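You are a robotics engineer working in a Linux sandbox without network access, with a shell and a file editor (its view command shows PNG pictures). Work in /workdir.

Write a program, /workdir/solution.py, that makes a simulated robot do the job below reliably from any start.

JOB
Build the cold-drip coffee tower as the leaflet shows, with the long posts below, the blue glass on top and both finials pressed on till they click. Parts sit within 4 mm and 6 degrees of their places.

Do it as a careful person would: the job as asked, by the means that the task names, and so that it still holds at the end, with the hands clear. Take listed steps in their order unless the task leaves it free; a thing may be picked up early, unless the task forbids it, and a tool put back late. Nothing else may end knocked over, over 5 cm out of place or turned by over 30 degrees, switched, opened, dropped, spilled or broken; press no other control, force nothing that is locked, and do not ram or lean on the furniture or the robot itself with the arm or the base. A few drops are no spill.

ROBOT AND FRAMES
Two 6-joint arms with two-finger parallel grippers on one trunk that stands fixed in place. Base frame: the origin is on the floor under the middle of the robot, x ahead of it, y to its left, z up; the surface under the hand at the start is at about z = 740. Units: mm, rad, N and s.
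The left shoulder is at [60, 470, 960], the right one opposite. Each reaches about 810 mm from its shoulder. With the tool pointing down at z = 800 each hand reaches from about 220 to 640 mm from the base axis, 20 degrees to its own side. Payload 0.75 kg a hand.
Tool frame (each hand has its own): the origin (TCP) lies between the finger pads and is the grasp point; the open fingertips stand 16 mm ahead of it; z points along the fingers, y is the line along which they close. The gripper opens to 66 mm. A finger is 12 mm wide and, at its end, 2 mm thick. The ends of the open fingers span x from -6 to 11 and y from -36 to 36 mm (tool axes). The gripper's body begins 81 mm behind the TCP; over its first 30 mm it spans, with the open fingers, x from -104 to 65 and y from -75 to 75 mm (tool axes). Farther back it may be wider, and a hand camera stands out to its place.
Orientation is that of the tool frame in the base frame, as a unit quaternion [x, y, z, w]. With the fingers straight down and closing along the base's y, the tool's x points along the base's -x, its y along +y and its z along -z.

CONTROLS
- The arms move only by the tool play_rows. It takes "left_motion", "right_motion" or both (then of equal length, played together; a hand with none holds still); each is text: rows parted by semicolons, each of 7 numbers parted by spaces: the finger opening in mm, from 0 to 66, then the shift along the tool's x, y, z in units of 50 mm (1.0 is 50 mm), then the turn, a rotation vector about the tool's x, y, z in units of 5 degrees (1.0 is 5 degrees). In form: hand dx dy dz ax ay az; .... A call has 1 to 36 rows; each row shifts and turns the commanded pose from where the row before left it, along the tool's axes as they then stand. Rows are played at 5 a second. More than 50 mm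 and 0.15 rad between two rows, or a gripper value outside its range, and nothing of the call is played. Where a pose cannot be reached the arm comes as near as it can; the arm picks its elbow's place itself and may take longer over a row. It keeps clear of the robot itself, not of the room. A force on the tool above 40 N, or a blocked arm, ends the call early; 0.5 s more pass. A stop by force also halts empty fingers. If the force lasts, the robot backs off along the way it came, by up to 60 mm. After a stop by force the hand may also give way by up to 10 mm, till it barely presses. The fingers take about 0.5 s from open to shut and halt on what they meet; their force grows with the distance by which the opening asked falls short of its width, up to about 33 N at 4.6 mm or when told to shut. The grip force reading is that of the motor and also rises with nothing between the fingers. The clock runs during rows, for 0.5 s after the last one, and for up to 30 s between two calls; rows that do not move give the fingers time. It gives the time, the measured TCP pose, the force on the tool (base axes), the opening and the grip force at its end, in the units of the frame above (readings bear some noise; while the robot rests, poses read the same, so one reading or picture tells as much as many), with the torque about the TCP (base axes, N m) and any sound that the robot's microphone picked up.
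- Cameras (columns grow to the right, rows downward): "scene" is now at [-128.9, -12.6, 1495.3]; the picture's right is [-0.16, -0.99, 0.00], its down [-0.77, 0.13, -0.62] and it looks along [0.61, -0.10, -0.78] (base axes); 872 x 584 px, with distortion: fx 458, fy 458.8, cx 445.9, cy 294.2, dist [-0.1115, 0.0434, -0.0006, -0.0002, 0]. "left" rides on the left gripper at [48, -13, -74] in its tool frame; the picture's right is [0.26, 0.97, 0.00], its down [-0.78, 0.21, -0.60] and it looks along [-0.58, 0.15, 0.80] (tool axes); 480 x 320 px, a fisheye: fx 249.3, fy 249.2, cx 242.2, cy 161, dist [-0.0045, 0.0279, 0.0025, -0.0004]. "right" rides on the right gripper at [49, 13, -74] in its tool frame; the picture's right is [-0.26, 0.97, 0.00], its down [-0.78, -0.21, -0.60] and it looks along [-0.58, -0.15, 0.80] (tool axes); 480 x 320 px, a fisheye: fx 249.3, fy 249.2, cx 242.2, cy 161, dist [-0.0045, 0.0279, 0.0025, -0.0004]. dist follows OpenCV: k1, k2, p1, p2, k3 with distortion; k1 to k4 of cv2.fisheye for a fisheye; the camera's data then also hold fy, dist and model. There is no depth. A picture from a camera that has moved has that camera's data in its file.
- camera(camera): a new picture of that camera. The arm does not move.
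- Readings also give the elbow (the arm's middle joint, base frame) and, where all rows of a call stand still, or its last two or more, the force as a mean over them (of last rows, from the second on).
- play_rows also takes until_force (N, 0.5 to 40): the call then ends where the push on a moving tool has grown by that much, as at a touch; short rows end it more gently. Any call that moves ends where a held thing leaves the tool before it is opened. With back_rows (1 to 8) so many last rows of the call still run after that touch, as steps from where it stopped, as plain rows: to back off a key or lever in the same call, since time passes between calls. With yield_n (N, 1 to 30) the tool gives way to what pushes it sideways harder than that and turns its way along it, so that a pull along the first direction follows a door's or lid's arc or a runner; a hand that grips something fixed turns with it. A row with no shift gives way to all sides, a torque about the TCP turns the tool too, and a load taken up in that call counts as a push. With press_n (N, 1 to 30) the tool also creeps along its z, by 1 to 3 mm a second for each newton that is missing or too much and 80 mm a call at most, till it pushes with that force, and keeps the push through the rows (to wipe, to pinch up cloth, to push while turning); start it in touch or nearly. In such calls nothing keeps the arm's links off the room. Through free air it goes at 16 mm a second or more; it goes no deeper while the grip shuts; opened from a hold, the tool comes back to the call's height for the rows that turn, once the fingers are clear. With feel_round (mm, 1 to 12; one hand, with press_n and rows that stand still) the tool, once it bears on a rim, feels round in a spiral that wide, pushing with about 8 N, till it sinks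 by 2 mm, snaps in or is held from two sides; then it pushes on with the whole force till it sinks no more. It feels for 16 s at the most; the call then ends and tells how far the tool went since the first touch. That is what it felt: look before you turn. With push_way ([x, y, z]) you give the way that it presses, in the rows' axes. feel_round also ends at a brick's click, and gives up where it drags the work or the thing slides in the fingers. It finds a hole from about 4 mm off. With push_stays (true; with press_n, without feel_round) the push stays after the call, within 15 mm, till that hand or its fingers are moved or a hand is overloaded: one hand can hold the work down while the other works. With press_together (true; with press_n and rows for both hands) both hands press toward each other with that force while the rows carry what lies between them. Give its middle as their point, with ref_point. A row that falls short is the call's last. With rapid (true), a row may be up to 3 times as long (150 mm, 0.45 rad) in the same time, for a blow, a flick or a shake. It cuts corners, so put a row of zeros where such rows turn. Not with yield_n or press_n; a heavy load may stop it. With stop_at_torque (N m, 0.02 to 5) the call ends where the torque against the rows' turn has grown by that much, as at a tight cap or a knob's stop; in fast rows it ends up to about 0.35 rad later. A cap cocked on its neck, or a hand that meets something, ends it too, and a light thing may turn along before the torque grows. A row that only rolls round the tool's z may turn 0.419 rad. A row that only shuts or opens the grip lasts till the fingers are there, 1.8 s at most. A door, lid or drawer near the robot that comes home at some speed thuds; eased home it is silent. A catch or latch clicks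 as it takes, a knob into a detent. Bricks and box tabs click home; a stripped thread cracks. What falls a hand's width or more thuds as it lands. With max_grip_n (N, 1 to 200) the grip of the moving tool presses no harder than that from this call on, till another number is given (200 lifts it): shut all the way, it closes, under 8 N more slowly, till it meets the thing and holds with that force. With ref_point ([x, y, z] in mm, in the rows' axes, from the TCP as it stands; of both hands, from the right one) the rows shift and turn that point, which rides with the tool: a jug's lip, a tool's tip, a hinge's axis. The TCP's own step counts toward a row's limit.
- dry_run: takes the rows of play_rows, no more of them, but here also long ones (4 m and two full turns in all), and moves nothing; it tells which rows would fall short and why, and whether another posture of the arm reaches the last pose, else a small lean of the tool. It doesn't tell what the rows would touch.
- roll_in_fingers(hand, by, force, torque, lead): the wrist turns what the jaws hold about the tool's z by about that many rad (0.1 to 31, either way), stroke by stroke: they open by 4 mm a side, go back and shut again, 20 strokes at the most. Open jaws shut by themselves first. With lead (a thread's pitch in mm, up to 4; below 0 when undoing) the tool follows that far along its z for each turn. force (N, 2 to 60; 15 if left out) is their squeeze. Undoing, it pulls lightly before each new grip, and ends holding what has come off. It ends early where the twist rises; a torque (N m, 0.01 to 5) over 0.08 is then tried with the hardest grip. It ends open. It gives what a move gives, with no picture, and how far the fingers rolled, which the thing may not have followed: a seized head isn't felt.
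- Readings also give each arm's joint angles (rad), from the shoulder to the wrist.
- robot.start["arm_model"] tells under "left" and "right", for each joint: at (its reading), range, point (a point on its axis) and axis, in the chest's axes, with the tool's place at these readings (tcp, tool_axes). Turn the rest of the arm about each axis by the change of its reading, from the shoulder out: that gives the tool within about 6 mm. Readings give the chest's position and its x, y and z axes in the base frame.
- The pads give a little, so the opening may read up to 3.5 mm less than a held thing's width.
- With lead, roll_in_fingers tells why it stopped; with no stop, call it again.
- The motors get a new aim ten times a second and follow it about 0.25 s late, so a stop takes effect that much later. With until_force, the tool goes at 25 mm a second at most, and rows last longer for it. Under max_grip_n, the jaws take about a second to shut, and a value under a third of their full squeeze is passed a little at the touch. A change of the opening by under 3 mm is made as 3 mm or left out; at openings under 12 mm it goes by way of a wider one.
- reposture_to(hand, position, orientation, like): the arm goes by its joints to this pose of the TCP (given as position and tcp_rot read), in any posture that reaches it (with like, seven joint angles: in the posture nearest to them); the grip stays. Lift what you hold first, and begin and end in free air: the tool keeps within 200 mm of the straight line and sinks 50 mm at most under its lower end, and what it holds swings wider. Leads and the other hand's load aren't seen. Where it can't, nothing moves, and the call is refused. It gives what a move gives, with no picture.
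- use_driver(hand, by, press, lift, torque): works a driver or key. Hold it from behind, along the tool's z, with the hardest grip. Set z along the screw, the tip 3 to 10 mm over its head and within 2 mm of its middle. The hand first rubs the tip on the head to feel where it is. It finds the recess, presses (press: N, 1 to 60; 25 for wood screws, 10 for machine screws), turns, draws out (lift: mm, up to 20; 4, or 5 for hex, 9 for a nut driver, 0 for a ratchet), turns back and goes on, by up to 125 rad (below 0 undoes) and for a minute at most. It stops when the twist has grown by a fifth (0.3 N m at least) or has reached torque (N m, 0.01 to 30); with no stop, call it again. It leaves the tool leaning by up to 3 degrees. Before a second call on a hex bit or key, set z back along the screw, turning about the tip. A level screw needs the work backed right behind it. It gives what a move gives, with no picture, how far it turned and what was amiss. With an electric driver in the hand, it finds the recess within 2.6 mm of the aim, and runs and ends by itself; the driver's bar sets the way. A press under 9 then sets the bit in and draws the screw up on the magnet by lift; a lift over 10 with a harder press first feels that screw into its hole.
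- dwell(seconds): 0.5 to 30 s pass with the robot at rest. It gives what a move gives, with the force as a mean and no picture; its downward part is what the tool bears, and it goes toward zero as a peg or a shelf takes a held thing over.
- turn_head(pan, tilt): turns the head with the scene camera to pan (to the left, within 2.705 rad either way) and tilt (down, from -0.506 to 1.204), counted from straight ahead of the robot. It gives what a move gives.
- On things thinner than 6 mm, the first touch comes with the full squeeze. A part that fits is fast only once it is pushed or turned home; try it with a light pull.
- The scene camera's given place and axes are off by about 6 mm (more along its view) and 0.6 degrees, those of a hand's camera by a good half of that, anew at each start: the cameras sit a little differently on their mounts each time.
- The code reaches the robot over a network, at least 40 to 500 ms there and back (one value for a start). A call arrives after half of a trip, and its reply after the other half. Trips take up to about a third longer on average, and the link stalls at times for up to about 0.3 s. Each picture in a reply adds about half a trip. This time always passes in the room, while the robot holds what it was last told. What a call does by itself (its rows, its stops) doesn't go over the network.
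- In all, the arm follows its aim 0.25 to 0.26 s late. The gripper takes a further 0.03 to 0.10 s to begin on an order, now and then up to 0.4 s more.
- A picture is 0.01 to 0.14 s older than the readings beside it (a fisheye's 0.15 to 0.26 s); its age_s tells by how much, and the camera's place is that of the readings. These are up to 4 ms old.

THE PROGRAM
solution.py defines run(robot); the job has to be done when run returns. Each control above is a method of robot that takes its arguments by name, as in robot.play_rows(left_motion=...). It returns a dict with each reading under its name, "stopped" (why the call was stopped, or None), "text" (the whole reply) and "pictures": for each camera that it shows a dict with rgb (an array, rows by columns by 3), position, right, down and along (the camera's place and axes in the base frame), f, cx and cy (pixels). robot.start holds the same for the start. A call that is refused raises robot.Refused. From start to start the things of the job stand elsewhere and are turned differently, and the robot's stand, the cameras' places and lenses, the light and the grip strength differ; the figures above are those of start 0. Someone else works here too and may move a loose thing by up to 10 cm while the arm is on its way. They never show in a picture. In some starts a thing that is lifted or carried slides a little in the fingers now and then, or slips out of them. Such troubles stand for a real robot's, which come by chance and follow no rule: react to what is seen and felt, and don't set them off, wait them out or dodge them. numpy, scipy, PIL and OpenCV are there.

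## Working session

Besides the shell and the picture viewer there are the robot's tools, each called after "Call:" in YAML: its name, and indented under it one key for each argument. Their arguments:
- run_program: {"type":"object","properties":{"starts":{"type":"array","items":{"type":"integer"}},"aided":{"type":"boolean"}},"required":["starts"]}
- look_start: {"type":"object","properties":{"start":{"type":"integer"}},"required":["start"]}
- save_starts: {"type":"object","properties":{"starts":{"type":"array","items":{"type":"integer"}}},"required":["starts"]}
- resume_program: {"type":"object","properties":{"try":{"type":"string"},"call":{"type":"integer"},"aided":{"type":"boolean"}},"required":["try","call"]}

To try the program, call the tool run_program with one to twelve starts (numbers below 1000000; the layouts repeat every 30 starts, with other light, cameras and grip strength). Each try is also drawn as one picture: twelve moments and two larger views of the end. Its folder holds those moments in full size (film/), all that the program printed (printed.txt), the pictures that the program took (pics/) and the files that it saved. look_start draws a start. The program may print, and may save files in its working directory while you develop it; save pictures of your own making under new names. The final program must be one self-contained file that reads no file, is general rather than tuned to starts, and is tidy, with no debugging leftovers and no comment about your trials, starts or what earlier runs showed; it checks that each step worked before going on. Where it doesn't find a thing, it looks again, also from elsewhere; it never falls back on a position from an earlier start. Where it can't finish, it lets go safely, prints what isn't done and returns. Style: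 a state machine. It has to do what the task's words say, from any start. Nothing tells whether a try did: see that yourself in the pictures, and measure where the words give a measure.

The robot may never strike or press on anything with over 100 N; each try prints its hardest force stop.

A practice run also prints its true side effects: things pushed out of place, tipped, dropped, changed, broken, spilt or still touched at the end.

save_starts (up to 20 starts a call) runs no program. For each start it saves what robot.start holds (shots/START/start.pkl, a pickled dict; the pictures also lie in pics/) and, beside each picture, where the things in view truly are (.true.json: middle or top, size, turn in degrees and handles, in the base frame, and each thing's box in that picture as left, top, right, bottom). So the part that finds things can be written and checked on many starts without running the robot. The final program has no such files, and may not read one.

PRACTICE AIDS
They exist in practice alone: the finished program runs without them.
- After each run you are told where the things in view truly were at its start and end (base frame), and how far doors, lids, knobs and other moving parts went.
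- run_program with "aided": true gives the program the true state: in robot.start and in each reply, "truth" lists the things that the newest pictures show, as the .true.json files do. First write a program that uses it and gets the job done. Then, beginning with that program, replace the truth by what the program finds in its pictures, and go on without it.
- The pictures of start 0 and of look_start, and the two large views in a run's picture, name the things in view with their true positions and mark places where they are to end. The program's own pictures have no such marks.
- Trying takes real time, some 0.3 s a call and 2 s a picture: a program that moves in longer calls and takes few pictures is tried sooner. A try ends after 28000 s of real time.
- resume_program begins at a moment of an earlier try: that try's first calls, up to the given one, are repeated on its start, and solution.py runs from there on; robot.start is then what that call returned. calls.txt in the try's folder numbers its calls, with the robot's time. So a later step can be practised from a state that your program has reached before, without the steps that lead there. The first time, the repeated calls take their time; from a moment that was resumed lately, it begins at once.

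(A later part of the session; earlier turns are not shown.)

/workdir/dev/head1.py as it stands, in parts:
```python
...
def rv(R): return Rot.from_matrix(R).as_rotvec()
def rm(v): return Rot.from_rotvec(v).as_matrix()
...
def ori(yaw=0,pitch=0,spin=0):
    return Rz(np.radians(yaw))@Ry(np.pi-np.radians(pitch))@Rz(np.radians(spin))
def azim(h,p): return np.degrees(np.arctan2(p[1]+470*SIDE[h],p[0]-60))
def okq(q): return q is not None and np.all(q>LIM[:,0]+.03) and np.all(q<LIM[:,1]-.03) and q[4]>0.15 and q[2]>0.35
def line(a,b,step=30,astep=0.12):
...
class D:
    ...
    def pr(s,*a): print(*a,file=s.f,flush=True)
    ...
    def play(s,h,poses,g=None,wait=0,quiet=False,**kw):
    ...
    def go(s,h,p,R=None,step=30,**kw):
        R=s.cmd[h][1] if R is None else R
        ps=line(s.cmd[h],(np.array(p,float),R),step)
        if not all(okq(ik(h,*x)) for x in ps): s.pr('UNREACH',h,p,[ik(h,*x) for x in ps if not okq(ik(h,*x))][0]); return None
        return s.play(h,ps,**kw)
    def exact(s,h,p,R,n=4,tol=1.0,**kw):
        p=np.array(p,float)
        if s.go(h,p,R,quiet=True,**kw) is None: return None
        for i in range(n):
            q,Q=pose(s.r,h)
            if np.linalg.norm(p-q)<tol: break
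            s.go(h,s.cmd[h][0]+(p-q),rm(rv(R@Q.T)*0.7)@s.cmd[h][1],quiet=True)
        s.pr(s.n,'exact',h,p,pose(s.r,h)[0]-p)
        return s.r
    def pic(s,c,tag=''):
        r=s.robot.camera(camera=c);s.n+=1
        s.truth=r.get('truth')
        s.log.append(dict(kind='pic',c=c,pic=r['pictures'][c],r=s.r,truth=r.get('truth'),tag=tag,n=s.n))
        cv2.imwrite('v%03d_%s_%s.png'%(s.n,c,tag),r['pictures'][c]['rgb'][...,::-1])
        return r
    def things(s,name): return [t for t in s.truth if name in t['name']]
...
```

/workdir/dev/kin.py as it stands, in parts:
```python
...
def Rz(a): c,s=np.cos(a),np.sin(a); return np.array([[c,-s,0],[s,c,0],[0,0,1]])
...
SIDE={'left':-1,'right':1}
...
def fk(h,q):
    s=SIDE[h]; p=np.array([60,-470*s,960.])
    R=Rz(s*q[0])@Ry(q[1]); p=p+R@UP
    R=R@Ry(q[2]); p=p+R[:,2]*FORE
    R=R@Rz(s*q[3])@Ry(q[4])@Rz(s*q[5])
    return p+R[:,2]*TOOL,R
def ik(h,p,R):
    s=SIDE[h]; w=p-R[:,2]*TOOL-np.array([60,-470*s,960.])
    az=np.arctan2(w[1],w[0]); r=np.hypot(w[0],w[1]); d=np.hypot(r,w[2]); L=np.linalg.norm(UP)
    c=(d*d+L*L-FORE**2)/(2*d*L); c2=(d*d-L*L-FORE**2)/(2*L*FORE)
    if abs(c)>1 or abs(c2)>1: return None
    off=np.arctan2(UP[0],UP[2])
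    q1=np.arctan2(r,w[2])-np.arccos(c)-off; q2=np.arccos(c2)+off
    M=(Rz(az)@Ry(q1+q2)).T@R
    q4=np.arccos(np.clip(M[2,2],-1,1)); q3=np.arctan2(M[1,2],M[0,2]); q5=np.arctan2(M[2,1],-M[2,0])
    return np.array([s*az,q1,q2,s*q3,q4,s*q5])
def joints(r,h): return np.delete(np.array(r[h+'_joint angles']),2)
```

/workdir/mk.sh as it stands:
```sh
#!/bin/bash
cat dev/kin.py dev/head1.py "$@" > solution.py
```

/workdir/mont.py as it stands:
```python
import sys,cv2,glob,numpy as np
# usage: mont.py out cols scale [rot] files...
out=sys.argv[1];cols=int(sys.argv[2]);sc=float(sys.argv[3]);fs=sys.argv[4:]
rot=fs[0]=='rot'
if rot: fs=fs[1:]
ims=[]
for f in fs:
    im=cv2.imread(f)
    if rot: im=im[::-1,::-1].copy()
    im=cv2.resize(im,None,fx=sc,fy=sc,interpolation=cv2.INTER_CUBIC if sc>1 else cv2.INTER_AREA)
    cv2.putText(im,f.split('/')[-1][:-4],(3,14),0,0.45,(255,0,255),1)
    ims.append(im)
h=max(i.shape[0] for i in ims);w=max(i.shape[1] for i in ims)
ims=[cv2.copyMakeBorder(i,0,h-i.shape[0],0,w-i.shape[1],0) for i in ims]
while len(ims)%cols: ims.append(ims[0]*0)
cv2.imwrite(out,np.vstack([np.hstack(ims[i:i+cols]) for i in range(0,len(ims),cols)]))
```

View /workdir/pics/a.png

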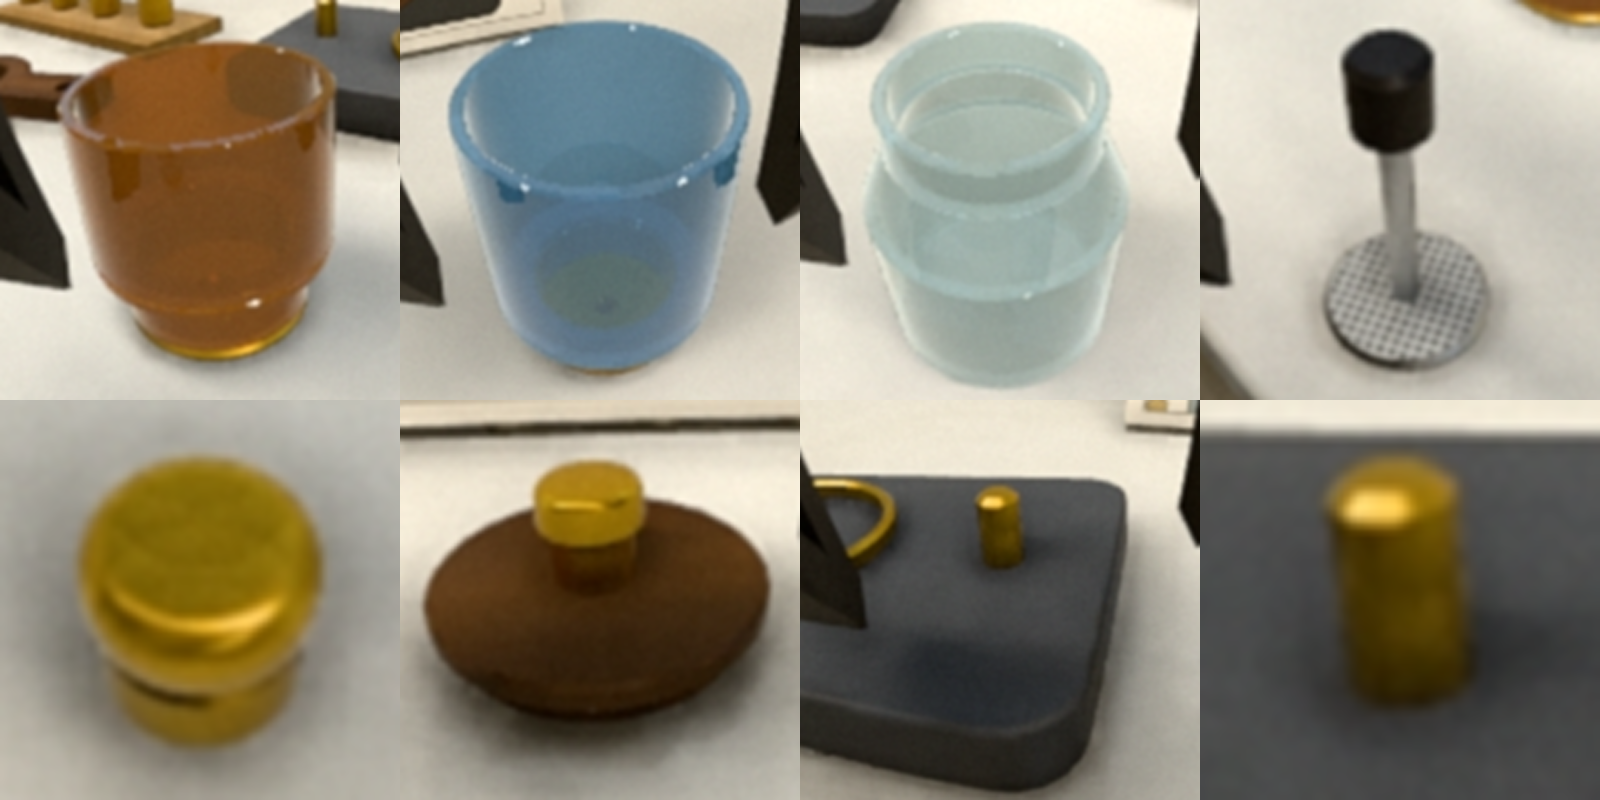

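```bash
cd /workdir; python3 - <<'E'
s=open('dev/kin.py').read()
s=s.replace("    return np.array([s*az,q1,q2,s*q3,q4,s*q5])","""    if abs(q3)>np.pi/2: q3,q4,q5=q3-np.sign(q3)*np.pi,-q4,q5-np.sign(q5)*np.pi
    return np.array([s*az,q1,q2,s*q3,q4,s*q5])""")
open('dev/kin.py','w').write(s)
s=open('dev/head1.py').read()
s=s.replace("and q[4]>0.15 ","")
s=s.replace("    def exact(s,","""    def goj(s,h,p,R,**kw):
        q0=ik(h,*s.cmd[h]);q1=ik(h,np.array(p,float),R)
        if not okq(q1): s.pr('UNREACH',h,p,q1);return None
        n=1
        while True:
            ps=[fk(h,q0+(q1-q0)*i/n) for i in range(n+1)]
            if all(np.linalg.norm(a[0]-b[0])<35 and np.linalg.norm(rv(a[1].T@b[1]))<0.12 for a,b in zip(ps,ps[1:])): break
            n+=1
        return s.play(h,ps[1:],**kw)
    def exact(s,""")
open('dev/head1.py','w').write(s)
E
cat > dev/e2.py <<'E'
def main(d,robot):
    S=np.array([440,-60,930.])
    def watch(h,target,pitch,dist,dyaw=0):
        R=ori(azim(h,target)+dyaw,pitch)
        cam=np.array([48,13*SIDE[h],-74.])
        look=np.array([-0.28,-0.08*SIDE[h],0.96]); look/=np.linalg.norm(look)
        d.goj(h,np.array(target,float)-R@(cam+look*dist),R,wait=3)
    d.go('left',[300,300,1000],ori())
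    yS=azim('right',S)
    d.goj('right',S,ori(yS,0,0))
    watch('left',S+[0,0,60],74,260)
    for sp in (0,45,90,135,-45,-90):
        d.goj('right',S,ori(yS,0,sp),wait=3); d.pic('left','grip%d'%sp)
    d.goj('right',S,ori(yS,0,0),g=0,wait=4); d.pic('left','shut')
    d.play('right',[],g=66,wait=3)
    for nm,t,z,off in (('amber',[386,-93],797,27),('carafe',[397,-294],815,24),('blue',[509,-544],819,29),('filter',[268,-141],808,0),('finial',[302,-371],772,0),('lid',[609,-340],778,0)):
        yaw=azim('right',t); R=ori(yaw,0 if nm!='lid' else 10)
        p=np.array([*t,z])+R[:,1]*off
        d.goj('right',[p[0],p[1],900],R,g=40); d.exact('right',p+[0,0,35],R); d.pic('right',nm+'_pre'); d.exact('right',p,R); d.pic('right',nm+'_at')
        d.play('right',[],g=0,wait=4); d.pic('right',nm+'_shut'); d.pr(d.things(nm))
        c=d.cmd['right']
        d.go('right',[p[0],p[1],900],R)
        watch('left',S+[0,0,740-z+(z-740)*0.45],74,165 if off else 140)
        R2=Rz(np.radians(yS-yaw))@R
        d.goj('right',S+R2[:,1]*off,R2,wait=3); d.pic('left',nm); d.pr(d.things(nm)); d.pic('right',nm+'_held')
        d.goj('right',S+R2[:,1]*off+[0,0,10],rm(-R2[:,0]*0.7)@R2,wait=3); d.pic('left',nm+'_under')
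        d.goj('right',[p[0],p[1],900],R); d.go('right',c[0]+[0,0,3],c[1],step=15); d.play('right',[],g=40,wait=3);d.go('right',[p[0],p[1],900],R)
E
./mk.sh dev/e2.py
```

```text
(no output)
```

Call:
run_program:
  starts: [0]
  aided: true

```text
start 0: the program ran to its end; ended at 227 s after 168 calls; force stops 0; side effects: none; picture: runs/009_start0/film.png
truly, at the start (base frame, mm): iron tower base middle [537.0, -104.0, 759.0], turned 97.0 degrees; long post middle [537.0, 229.0, 817.0], turned -92.0 degrees; short post middle [533.0, 129.0, 797.0], turned -92.0 degrees; wooden bridge middle [295.0, 121.0, 746.0], turned -94.0 degrees; long post middle [535.0, 179.0, 817.0], turned -92.0 degrees; short post middle [531.0, 79.0, 797.0], turned -92.0 degrees; wooden bridge middle [416.0, 105.0, 746.0], turned -71.0 degrees; small carafe middle [397.0, -294.0, 778.0], turned 38.0 degrees; amber brewing glass middle [386.0, -93.0, 769.0], turned -8.0 degrees; stemmed filter middle [268.0, -141.0, 774.0], turned -63.0 degrees; blue water glass middle [509.0, -544.0, 780.0], turned -85.0 degrees; wooden lid middle [609.0, -340.0, 755.0], turned -76.0 degrees; brass finial middle [302.0, -371.0, 752.0], turned 13.0 degrees; brass finial middle [291.0, -248.0, 752.0], turned 138.0 degrees; coffee tower leaflet middle [790.0, -384.0, 873.0], turned -94.0 degrees; peg board middle [534.0, 154.0, 752.0], turned -92.0 degrees
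truly, at the end (base frame, mm): iron tower base middle [537.0, -104.0, 759.0], turned 97.0 degrees; long post middle [537.0, 229.0, 817.0], turned -92.0 degrees; short post middle [533.0, 129.0, 797.0], turned -92.0 degrees; wooden bridge middle [295.0, 121.0, 746.0], turned -94.0 degrees; long post middle [535.0, 179.0, 817.0], turned -92.0 degrees; wooden bridge middle [416.0, 105.0, 746.0], turned -71.0 degrees; small carafe middle [403.0, -305.0, 778.0], turned 33.0 degrees; amber brewing glass middle [405.0, -84.0, 769.0], turned -11.0 degrees; stemmed filter middle [275.0, -138.0, 774.0], turned -59.0 degrees; blue water glass middle [513.0, -543.0, 780.0], turned -87.0 degrees; wooden lid middle [608.0, -341.0, 755.0], turned -76.0 degrees; brass finial middle [313.0, -354.0, 751.0], turned -19.0 degrees; brass finial middle [291.0, -248.0, 752.0], turned 138.0 degrees; coffee tower leaflet middle [790.0, -384.0, 873.0], turned -94.0 degrees; peg board middle [534.0, 154.0, 752.0], turned -92.0 degrees
```

```bash
cd /workdir; R=$(ls -d runs/*/ | tail -1); grep -E "UNREACH|\{" $R/out.txt | cut -c1-230;  python3 mont.py pics/a.png 4 1 rot $(ls $R/v*_left_* )
```

```text
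[{'name': 'amber brewing glass', 'centre': [385.0, -98.0, 771.0], 'size': [57.0, 57.0, 58.0], 'yaw': -19.0, 'tilt': 2, 'foot_top_z': [740.0, 801.0]}]
[{'name': 'amber brewing glass', 'centre': [440.0, -65.0, 903.0], 'size': [57.0, 57.0, 58.0], 'yaw': -22.0, 'tilt': 3, 'foot_top_z': [873.0, 934.0]}]
[{'name': 'small carafe', 'centre': [397.0, -300.0, 784.0], 'size': [61.0, 61.0, 76.0], 'yaw': 29.0, 'tilt': 13, 'foot_top_z': [739.0, 828.0]}]
[{'name': 'small carafe', 'centre': [444.0, -67.0, 896.0], 'size': [61.0, 61.0, 76.0], 'yaw': 48.0, 'tilt': 14, 'foot_top_z': [851.0, 940.0]}]
[{'name': 'blue water glass', 'centre': [508.0, -544.0, 781.0], 'size': [61.0, 61.0, 80.0], 'yaw': -87.0, 'tilt': 1, 'foot_top_z': [740.0, 821.0]}]
[{'name': 'blue water glass', 'centre': [441.0, -62.0, 890.0], 'size': [61.0, 61.0, 80.0], 'yaw': -31.0, 'tilt': 2, 'foot_top_z': [849.0, 932.0]}]
[{'name': 'stemmed filter', 'centre': [270.0, -142.0, 774.0], 'size': [35.0, 35.0, 68.0], 'yaw': -62.0, 'tilt': 0, 'foot_top_z': [740.0, 808.0]}]
[{'name': 'stemmed filter', 'centre': [447.0, -60.0, 897.0], 'size': [35.0, 35.0, 68.0], 'yaw': -73.0, 'tilt': 2, 'foot_top_z': [862.0, 932.0]}]
[{'name': 'brass finial', 'centre': [302.0, -371.0, 752.0], 'size': [22.0, 22.0, 24.0], 'yaw': 13.0, 'tilt': 1, 'foot_top_z': [740.0, 764.0]}, {'name': 'brass finial', 'centre': [291.0, -248.0, 752.0], 'size': [22.0, 22.0, 24.0], 
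[{'name': 'brass finial', 'centre': [445.0, -62.0, 910.0], 'size': [22.0, 22.0, 24.0], 'yaw': 37.0, 'tilt': 1, 'foot_top_z': [898.0, 922.0]}, {'name': 'brass finial', 'centre': [291.0, -248.0, 752.0], 'size': [22.0, 22.0, 24.0], '
[{'name': 'wooden lid', 'centre': [609.0, -340.0, 755.0], 'size': [60.0, 60.0, 30.0], 'yaw': -76.0, 'tilt': 0, 'foot_top_z': [740.0, 770.0]}]
[{'name': 'wooden lid', 'centre': [443.0, -66.0, 890.0], 'size': [60.0, 60.0, 30.0], 'yaw': -43.0, 'tilt': 1, 'foot_top_z': [874.0, 905.0]}]
```

View /workdir/pics/a.png

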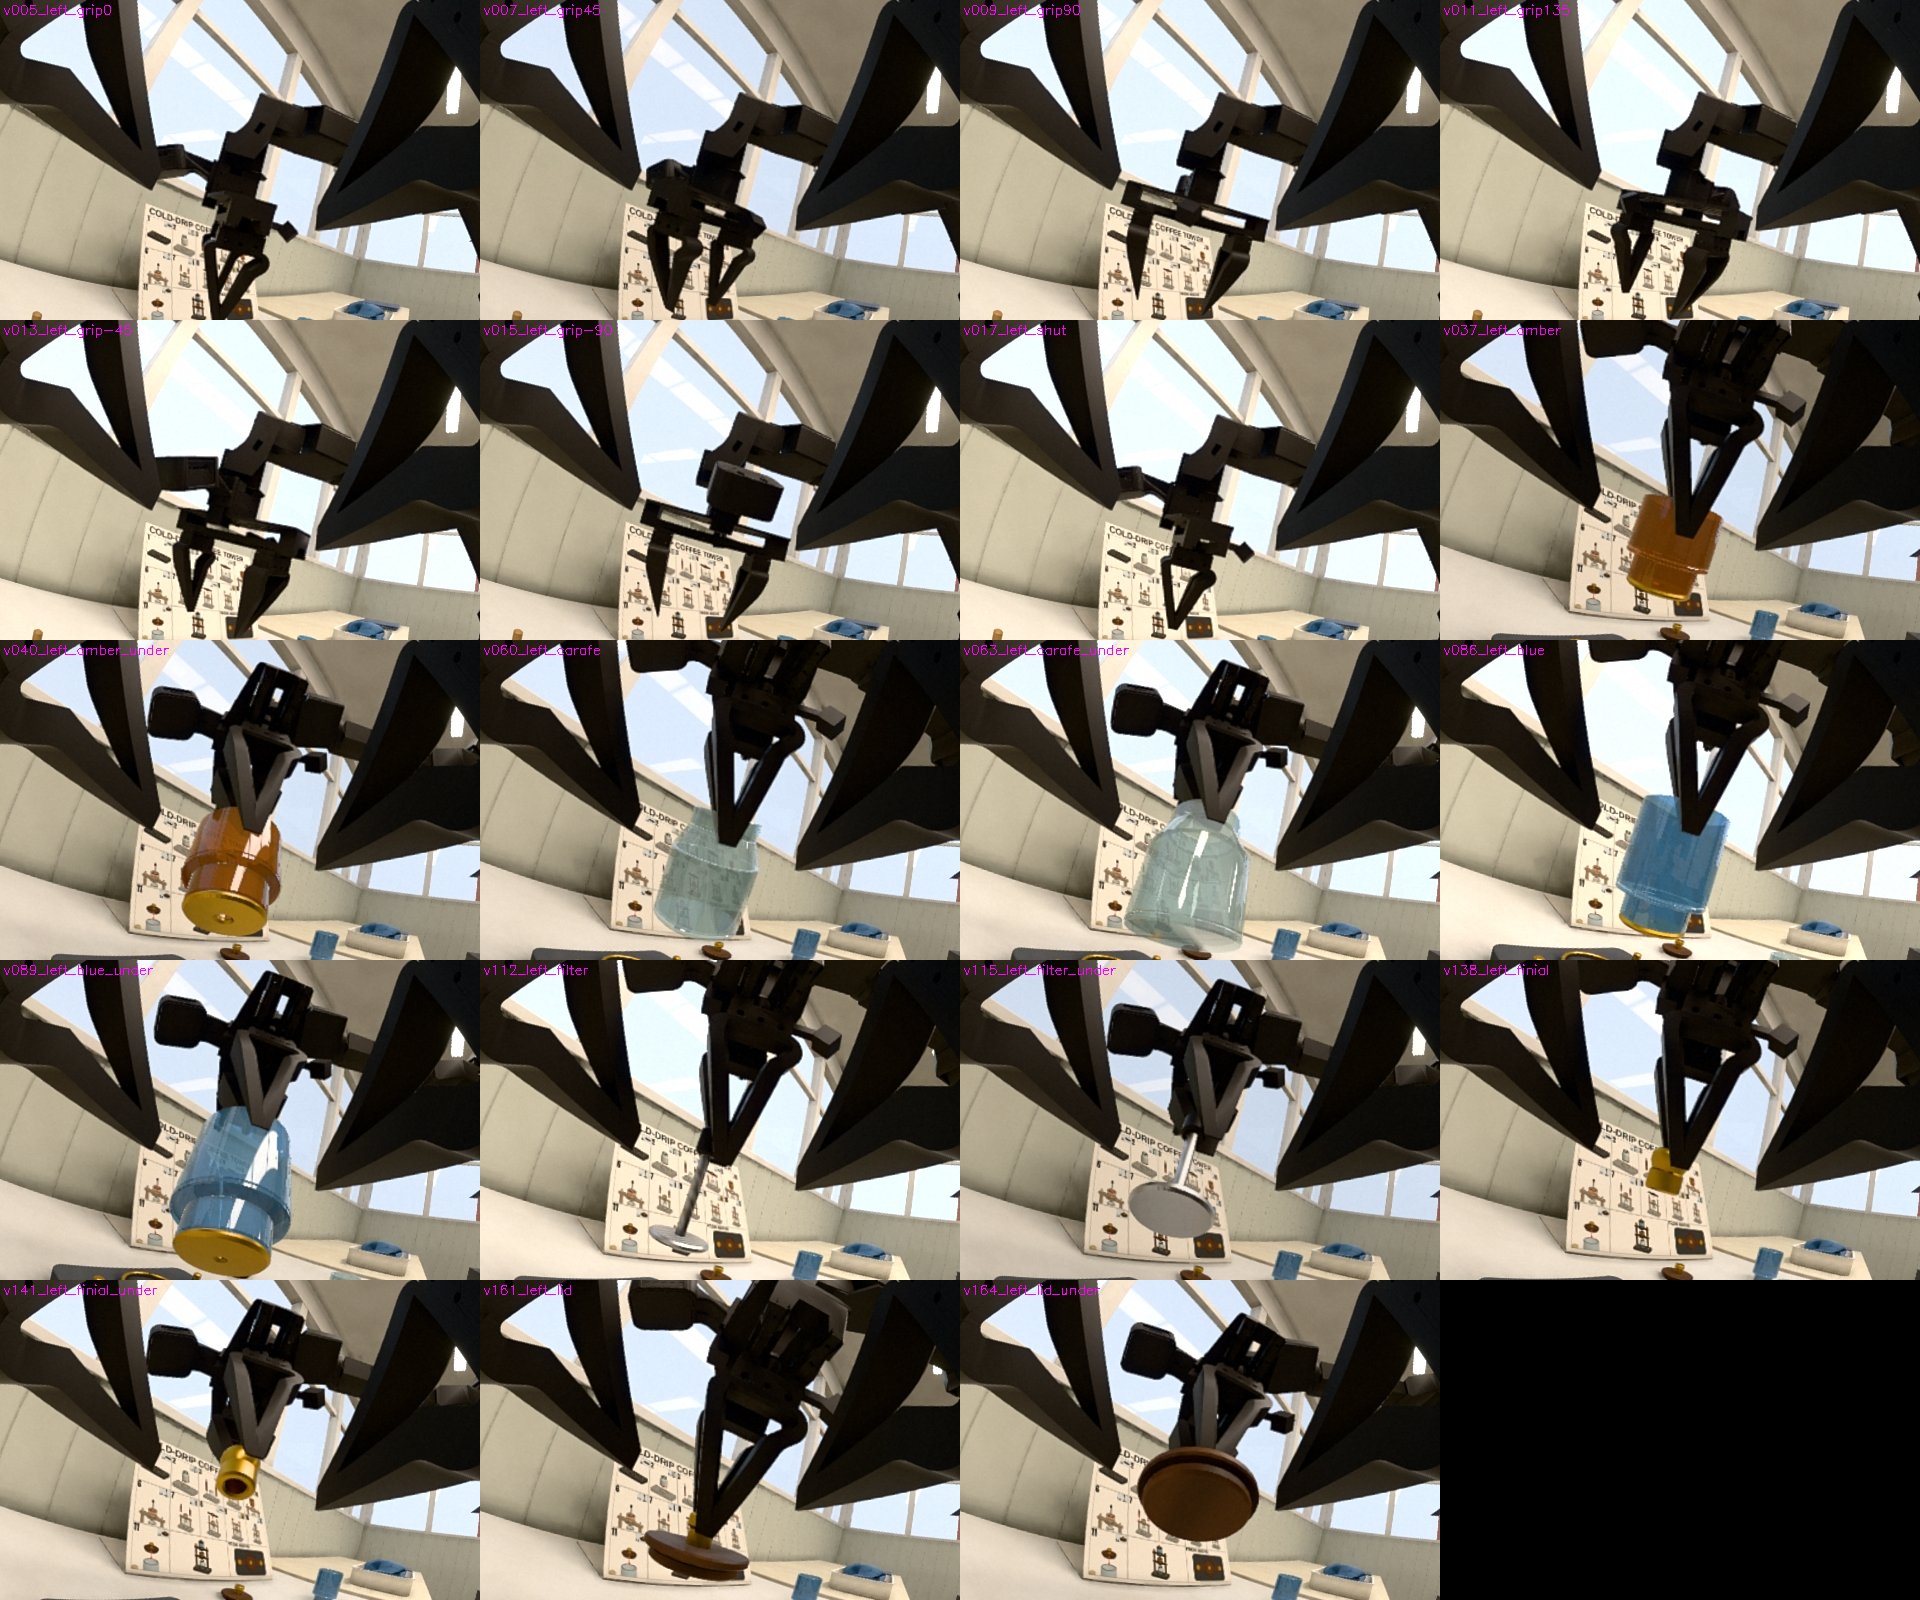

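```bash
cd /workdir; cat > dev/rect.py <<'E'
import pickle,cv2,numpy as np
from kin import *
def proj(pic,X,c=None,R=None):
    R=np.array([pic['right'],pic['down'],pic['along']]).T if R is None else R
    c=pic['position'] if c is None else c
    P=(X-c)@R; r=np.hypot(P[...,0],P[...,1]); k=pic['dist']
    t=np.arctan2(r,P[...,2]); td=t*(1+k[0]*t**2+k[1]*t**4+k[2]*t**6+k[3]*t**8)
    return np.stack([pic['f']*td*P[...,0]/r+pic['cx'],pic['fy']*td*P[...,1]/r+pic['cy']],-1)
def plane(pic,o,a,b,half,sc,grid=10):
    n=int(2*half*sc); u=(np.arange(n)-n/2)/sc
    X=o+u[None,:,None]*a+u[:,None,None]*b
    uv=proj(pic,X).astype(np.float32)
    im=cv2.remap(pic['rgb'][...,::-1].copy(),uv[...,0],uv[...,1],cv2.INTER_CUBIC)
    im=(255*(im/255.)**0.7).astype(np.uint8)
    for i in range(-int(half/grid),int(half/grid)+1):
        for j in range(-int(half/grid),int(half/grid)+1):
            cv2.circle(im,(int(n/2+i*grid*sc),int(n/2+j*grid*sc)),2 if i*j==0 else 1,(0,0,255) if i*j==0 else (0,255,0),-1)
    return im
if __name__=='__main__':
    L=pickle.load(open('../runs/009_start0/log.pkl','rb'))['log'];o=[]
    for e in L:
        if e['kind']=='pic' and e['c']=='left' and e['tag'] in('amber','blue','carafe','filter','finial','lid'):
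            t=[t for t in e['truth'] if e['tag'] in t['name']][0]; c=np.array(t['centre'])
            v=c-e['pic']['position']; a=np.cross(v,[0,0,1]);a/=np.linalg.norm(a)
            h=50 if e['tag'] not in('finial',) else 25
            o.append(plane(e['pic'],c,a,np.array([0,0,-1.]),h,250/h)); print(e['tag'],v)
    cv2.imwrite('../pics/a.png',np.vstack([np.hstack(o[:3]),np.hstack(o[3:])]))
    o=[]
    for e in L:
        if e['kind']=='pic' and e['c']=='left' and e['tag'] in('shut','grip90','grip-90'):
            p=np.array(e['r']['right_position']);R=Rot.from_quat(e['r']['right_tcp_rot']).as_matrix()
            o.append(plane(e['pic'],p-R[:,2]*100,R[:,0 if e['tag']=='shut' else 1],R[:,2],130,2.2,20))
    cv2.imwrite('../pics/b.png',np.hstack(o))
E
cd dev; python3 rect.py
```

```text
amber [ 109.  -133.     0.8]
carafe [ 111.2 -134.2    2.2]
blue [ 107.6 -128.9    0.6]
filter [  98.9 -107.8    0.7]
finial [  97.3 -110.6    7.6]
lid [  94.  -113.4  -18.4]
```

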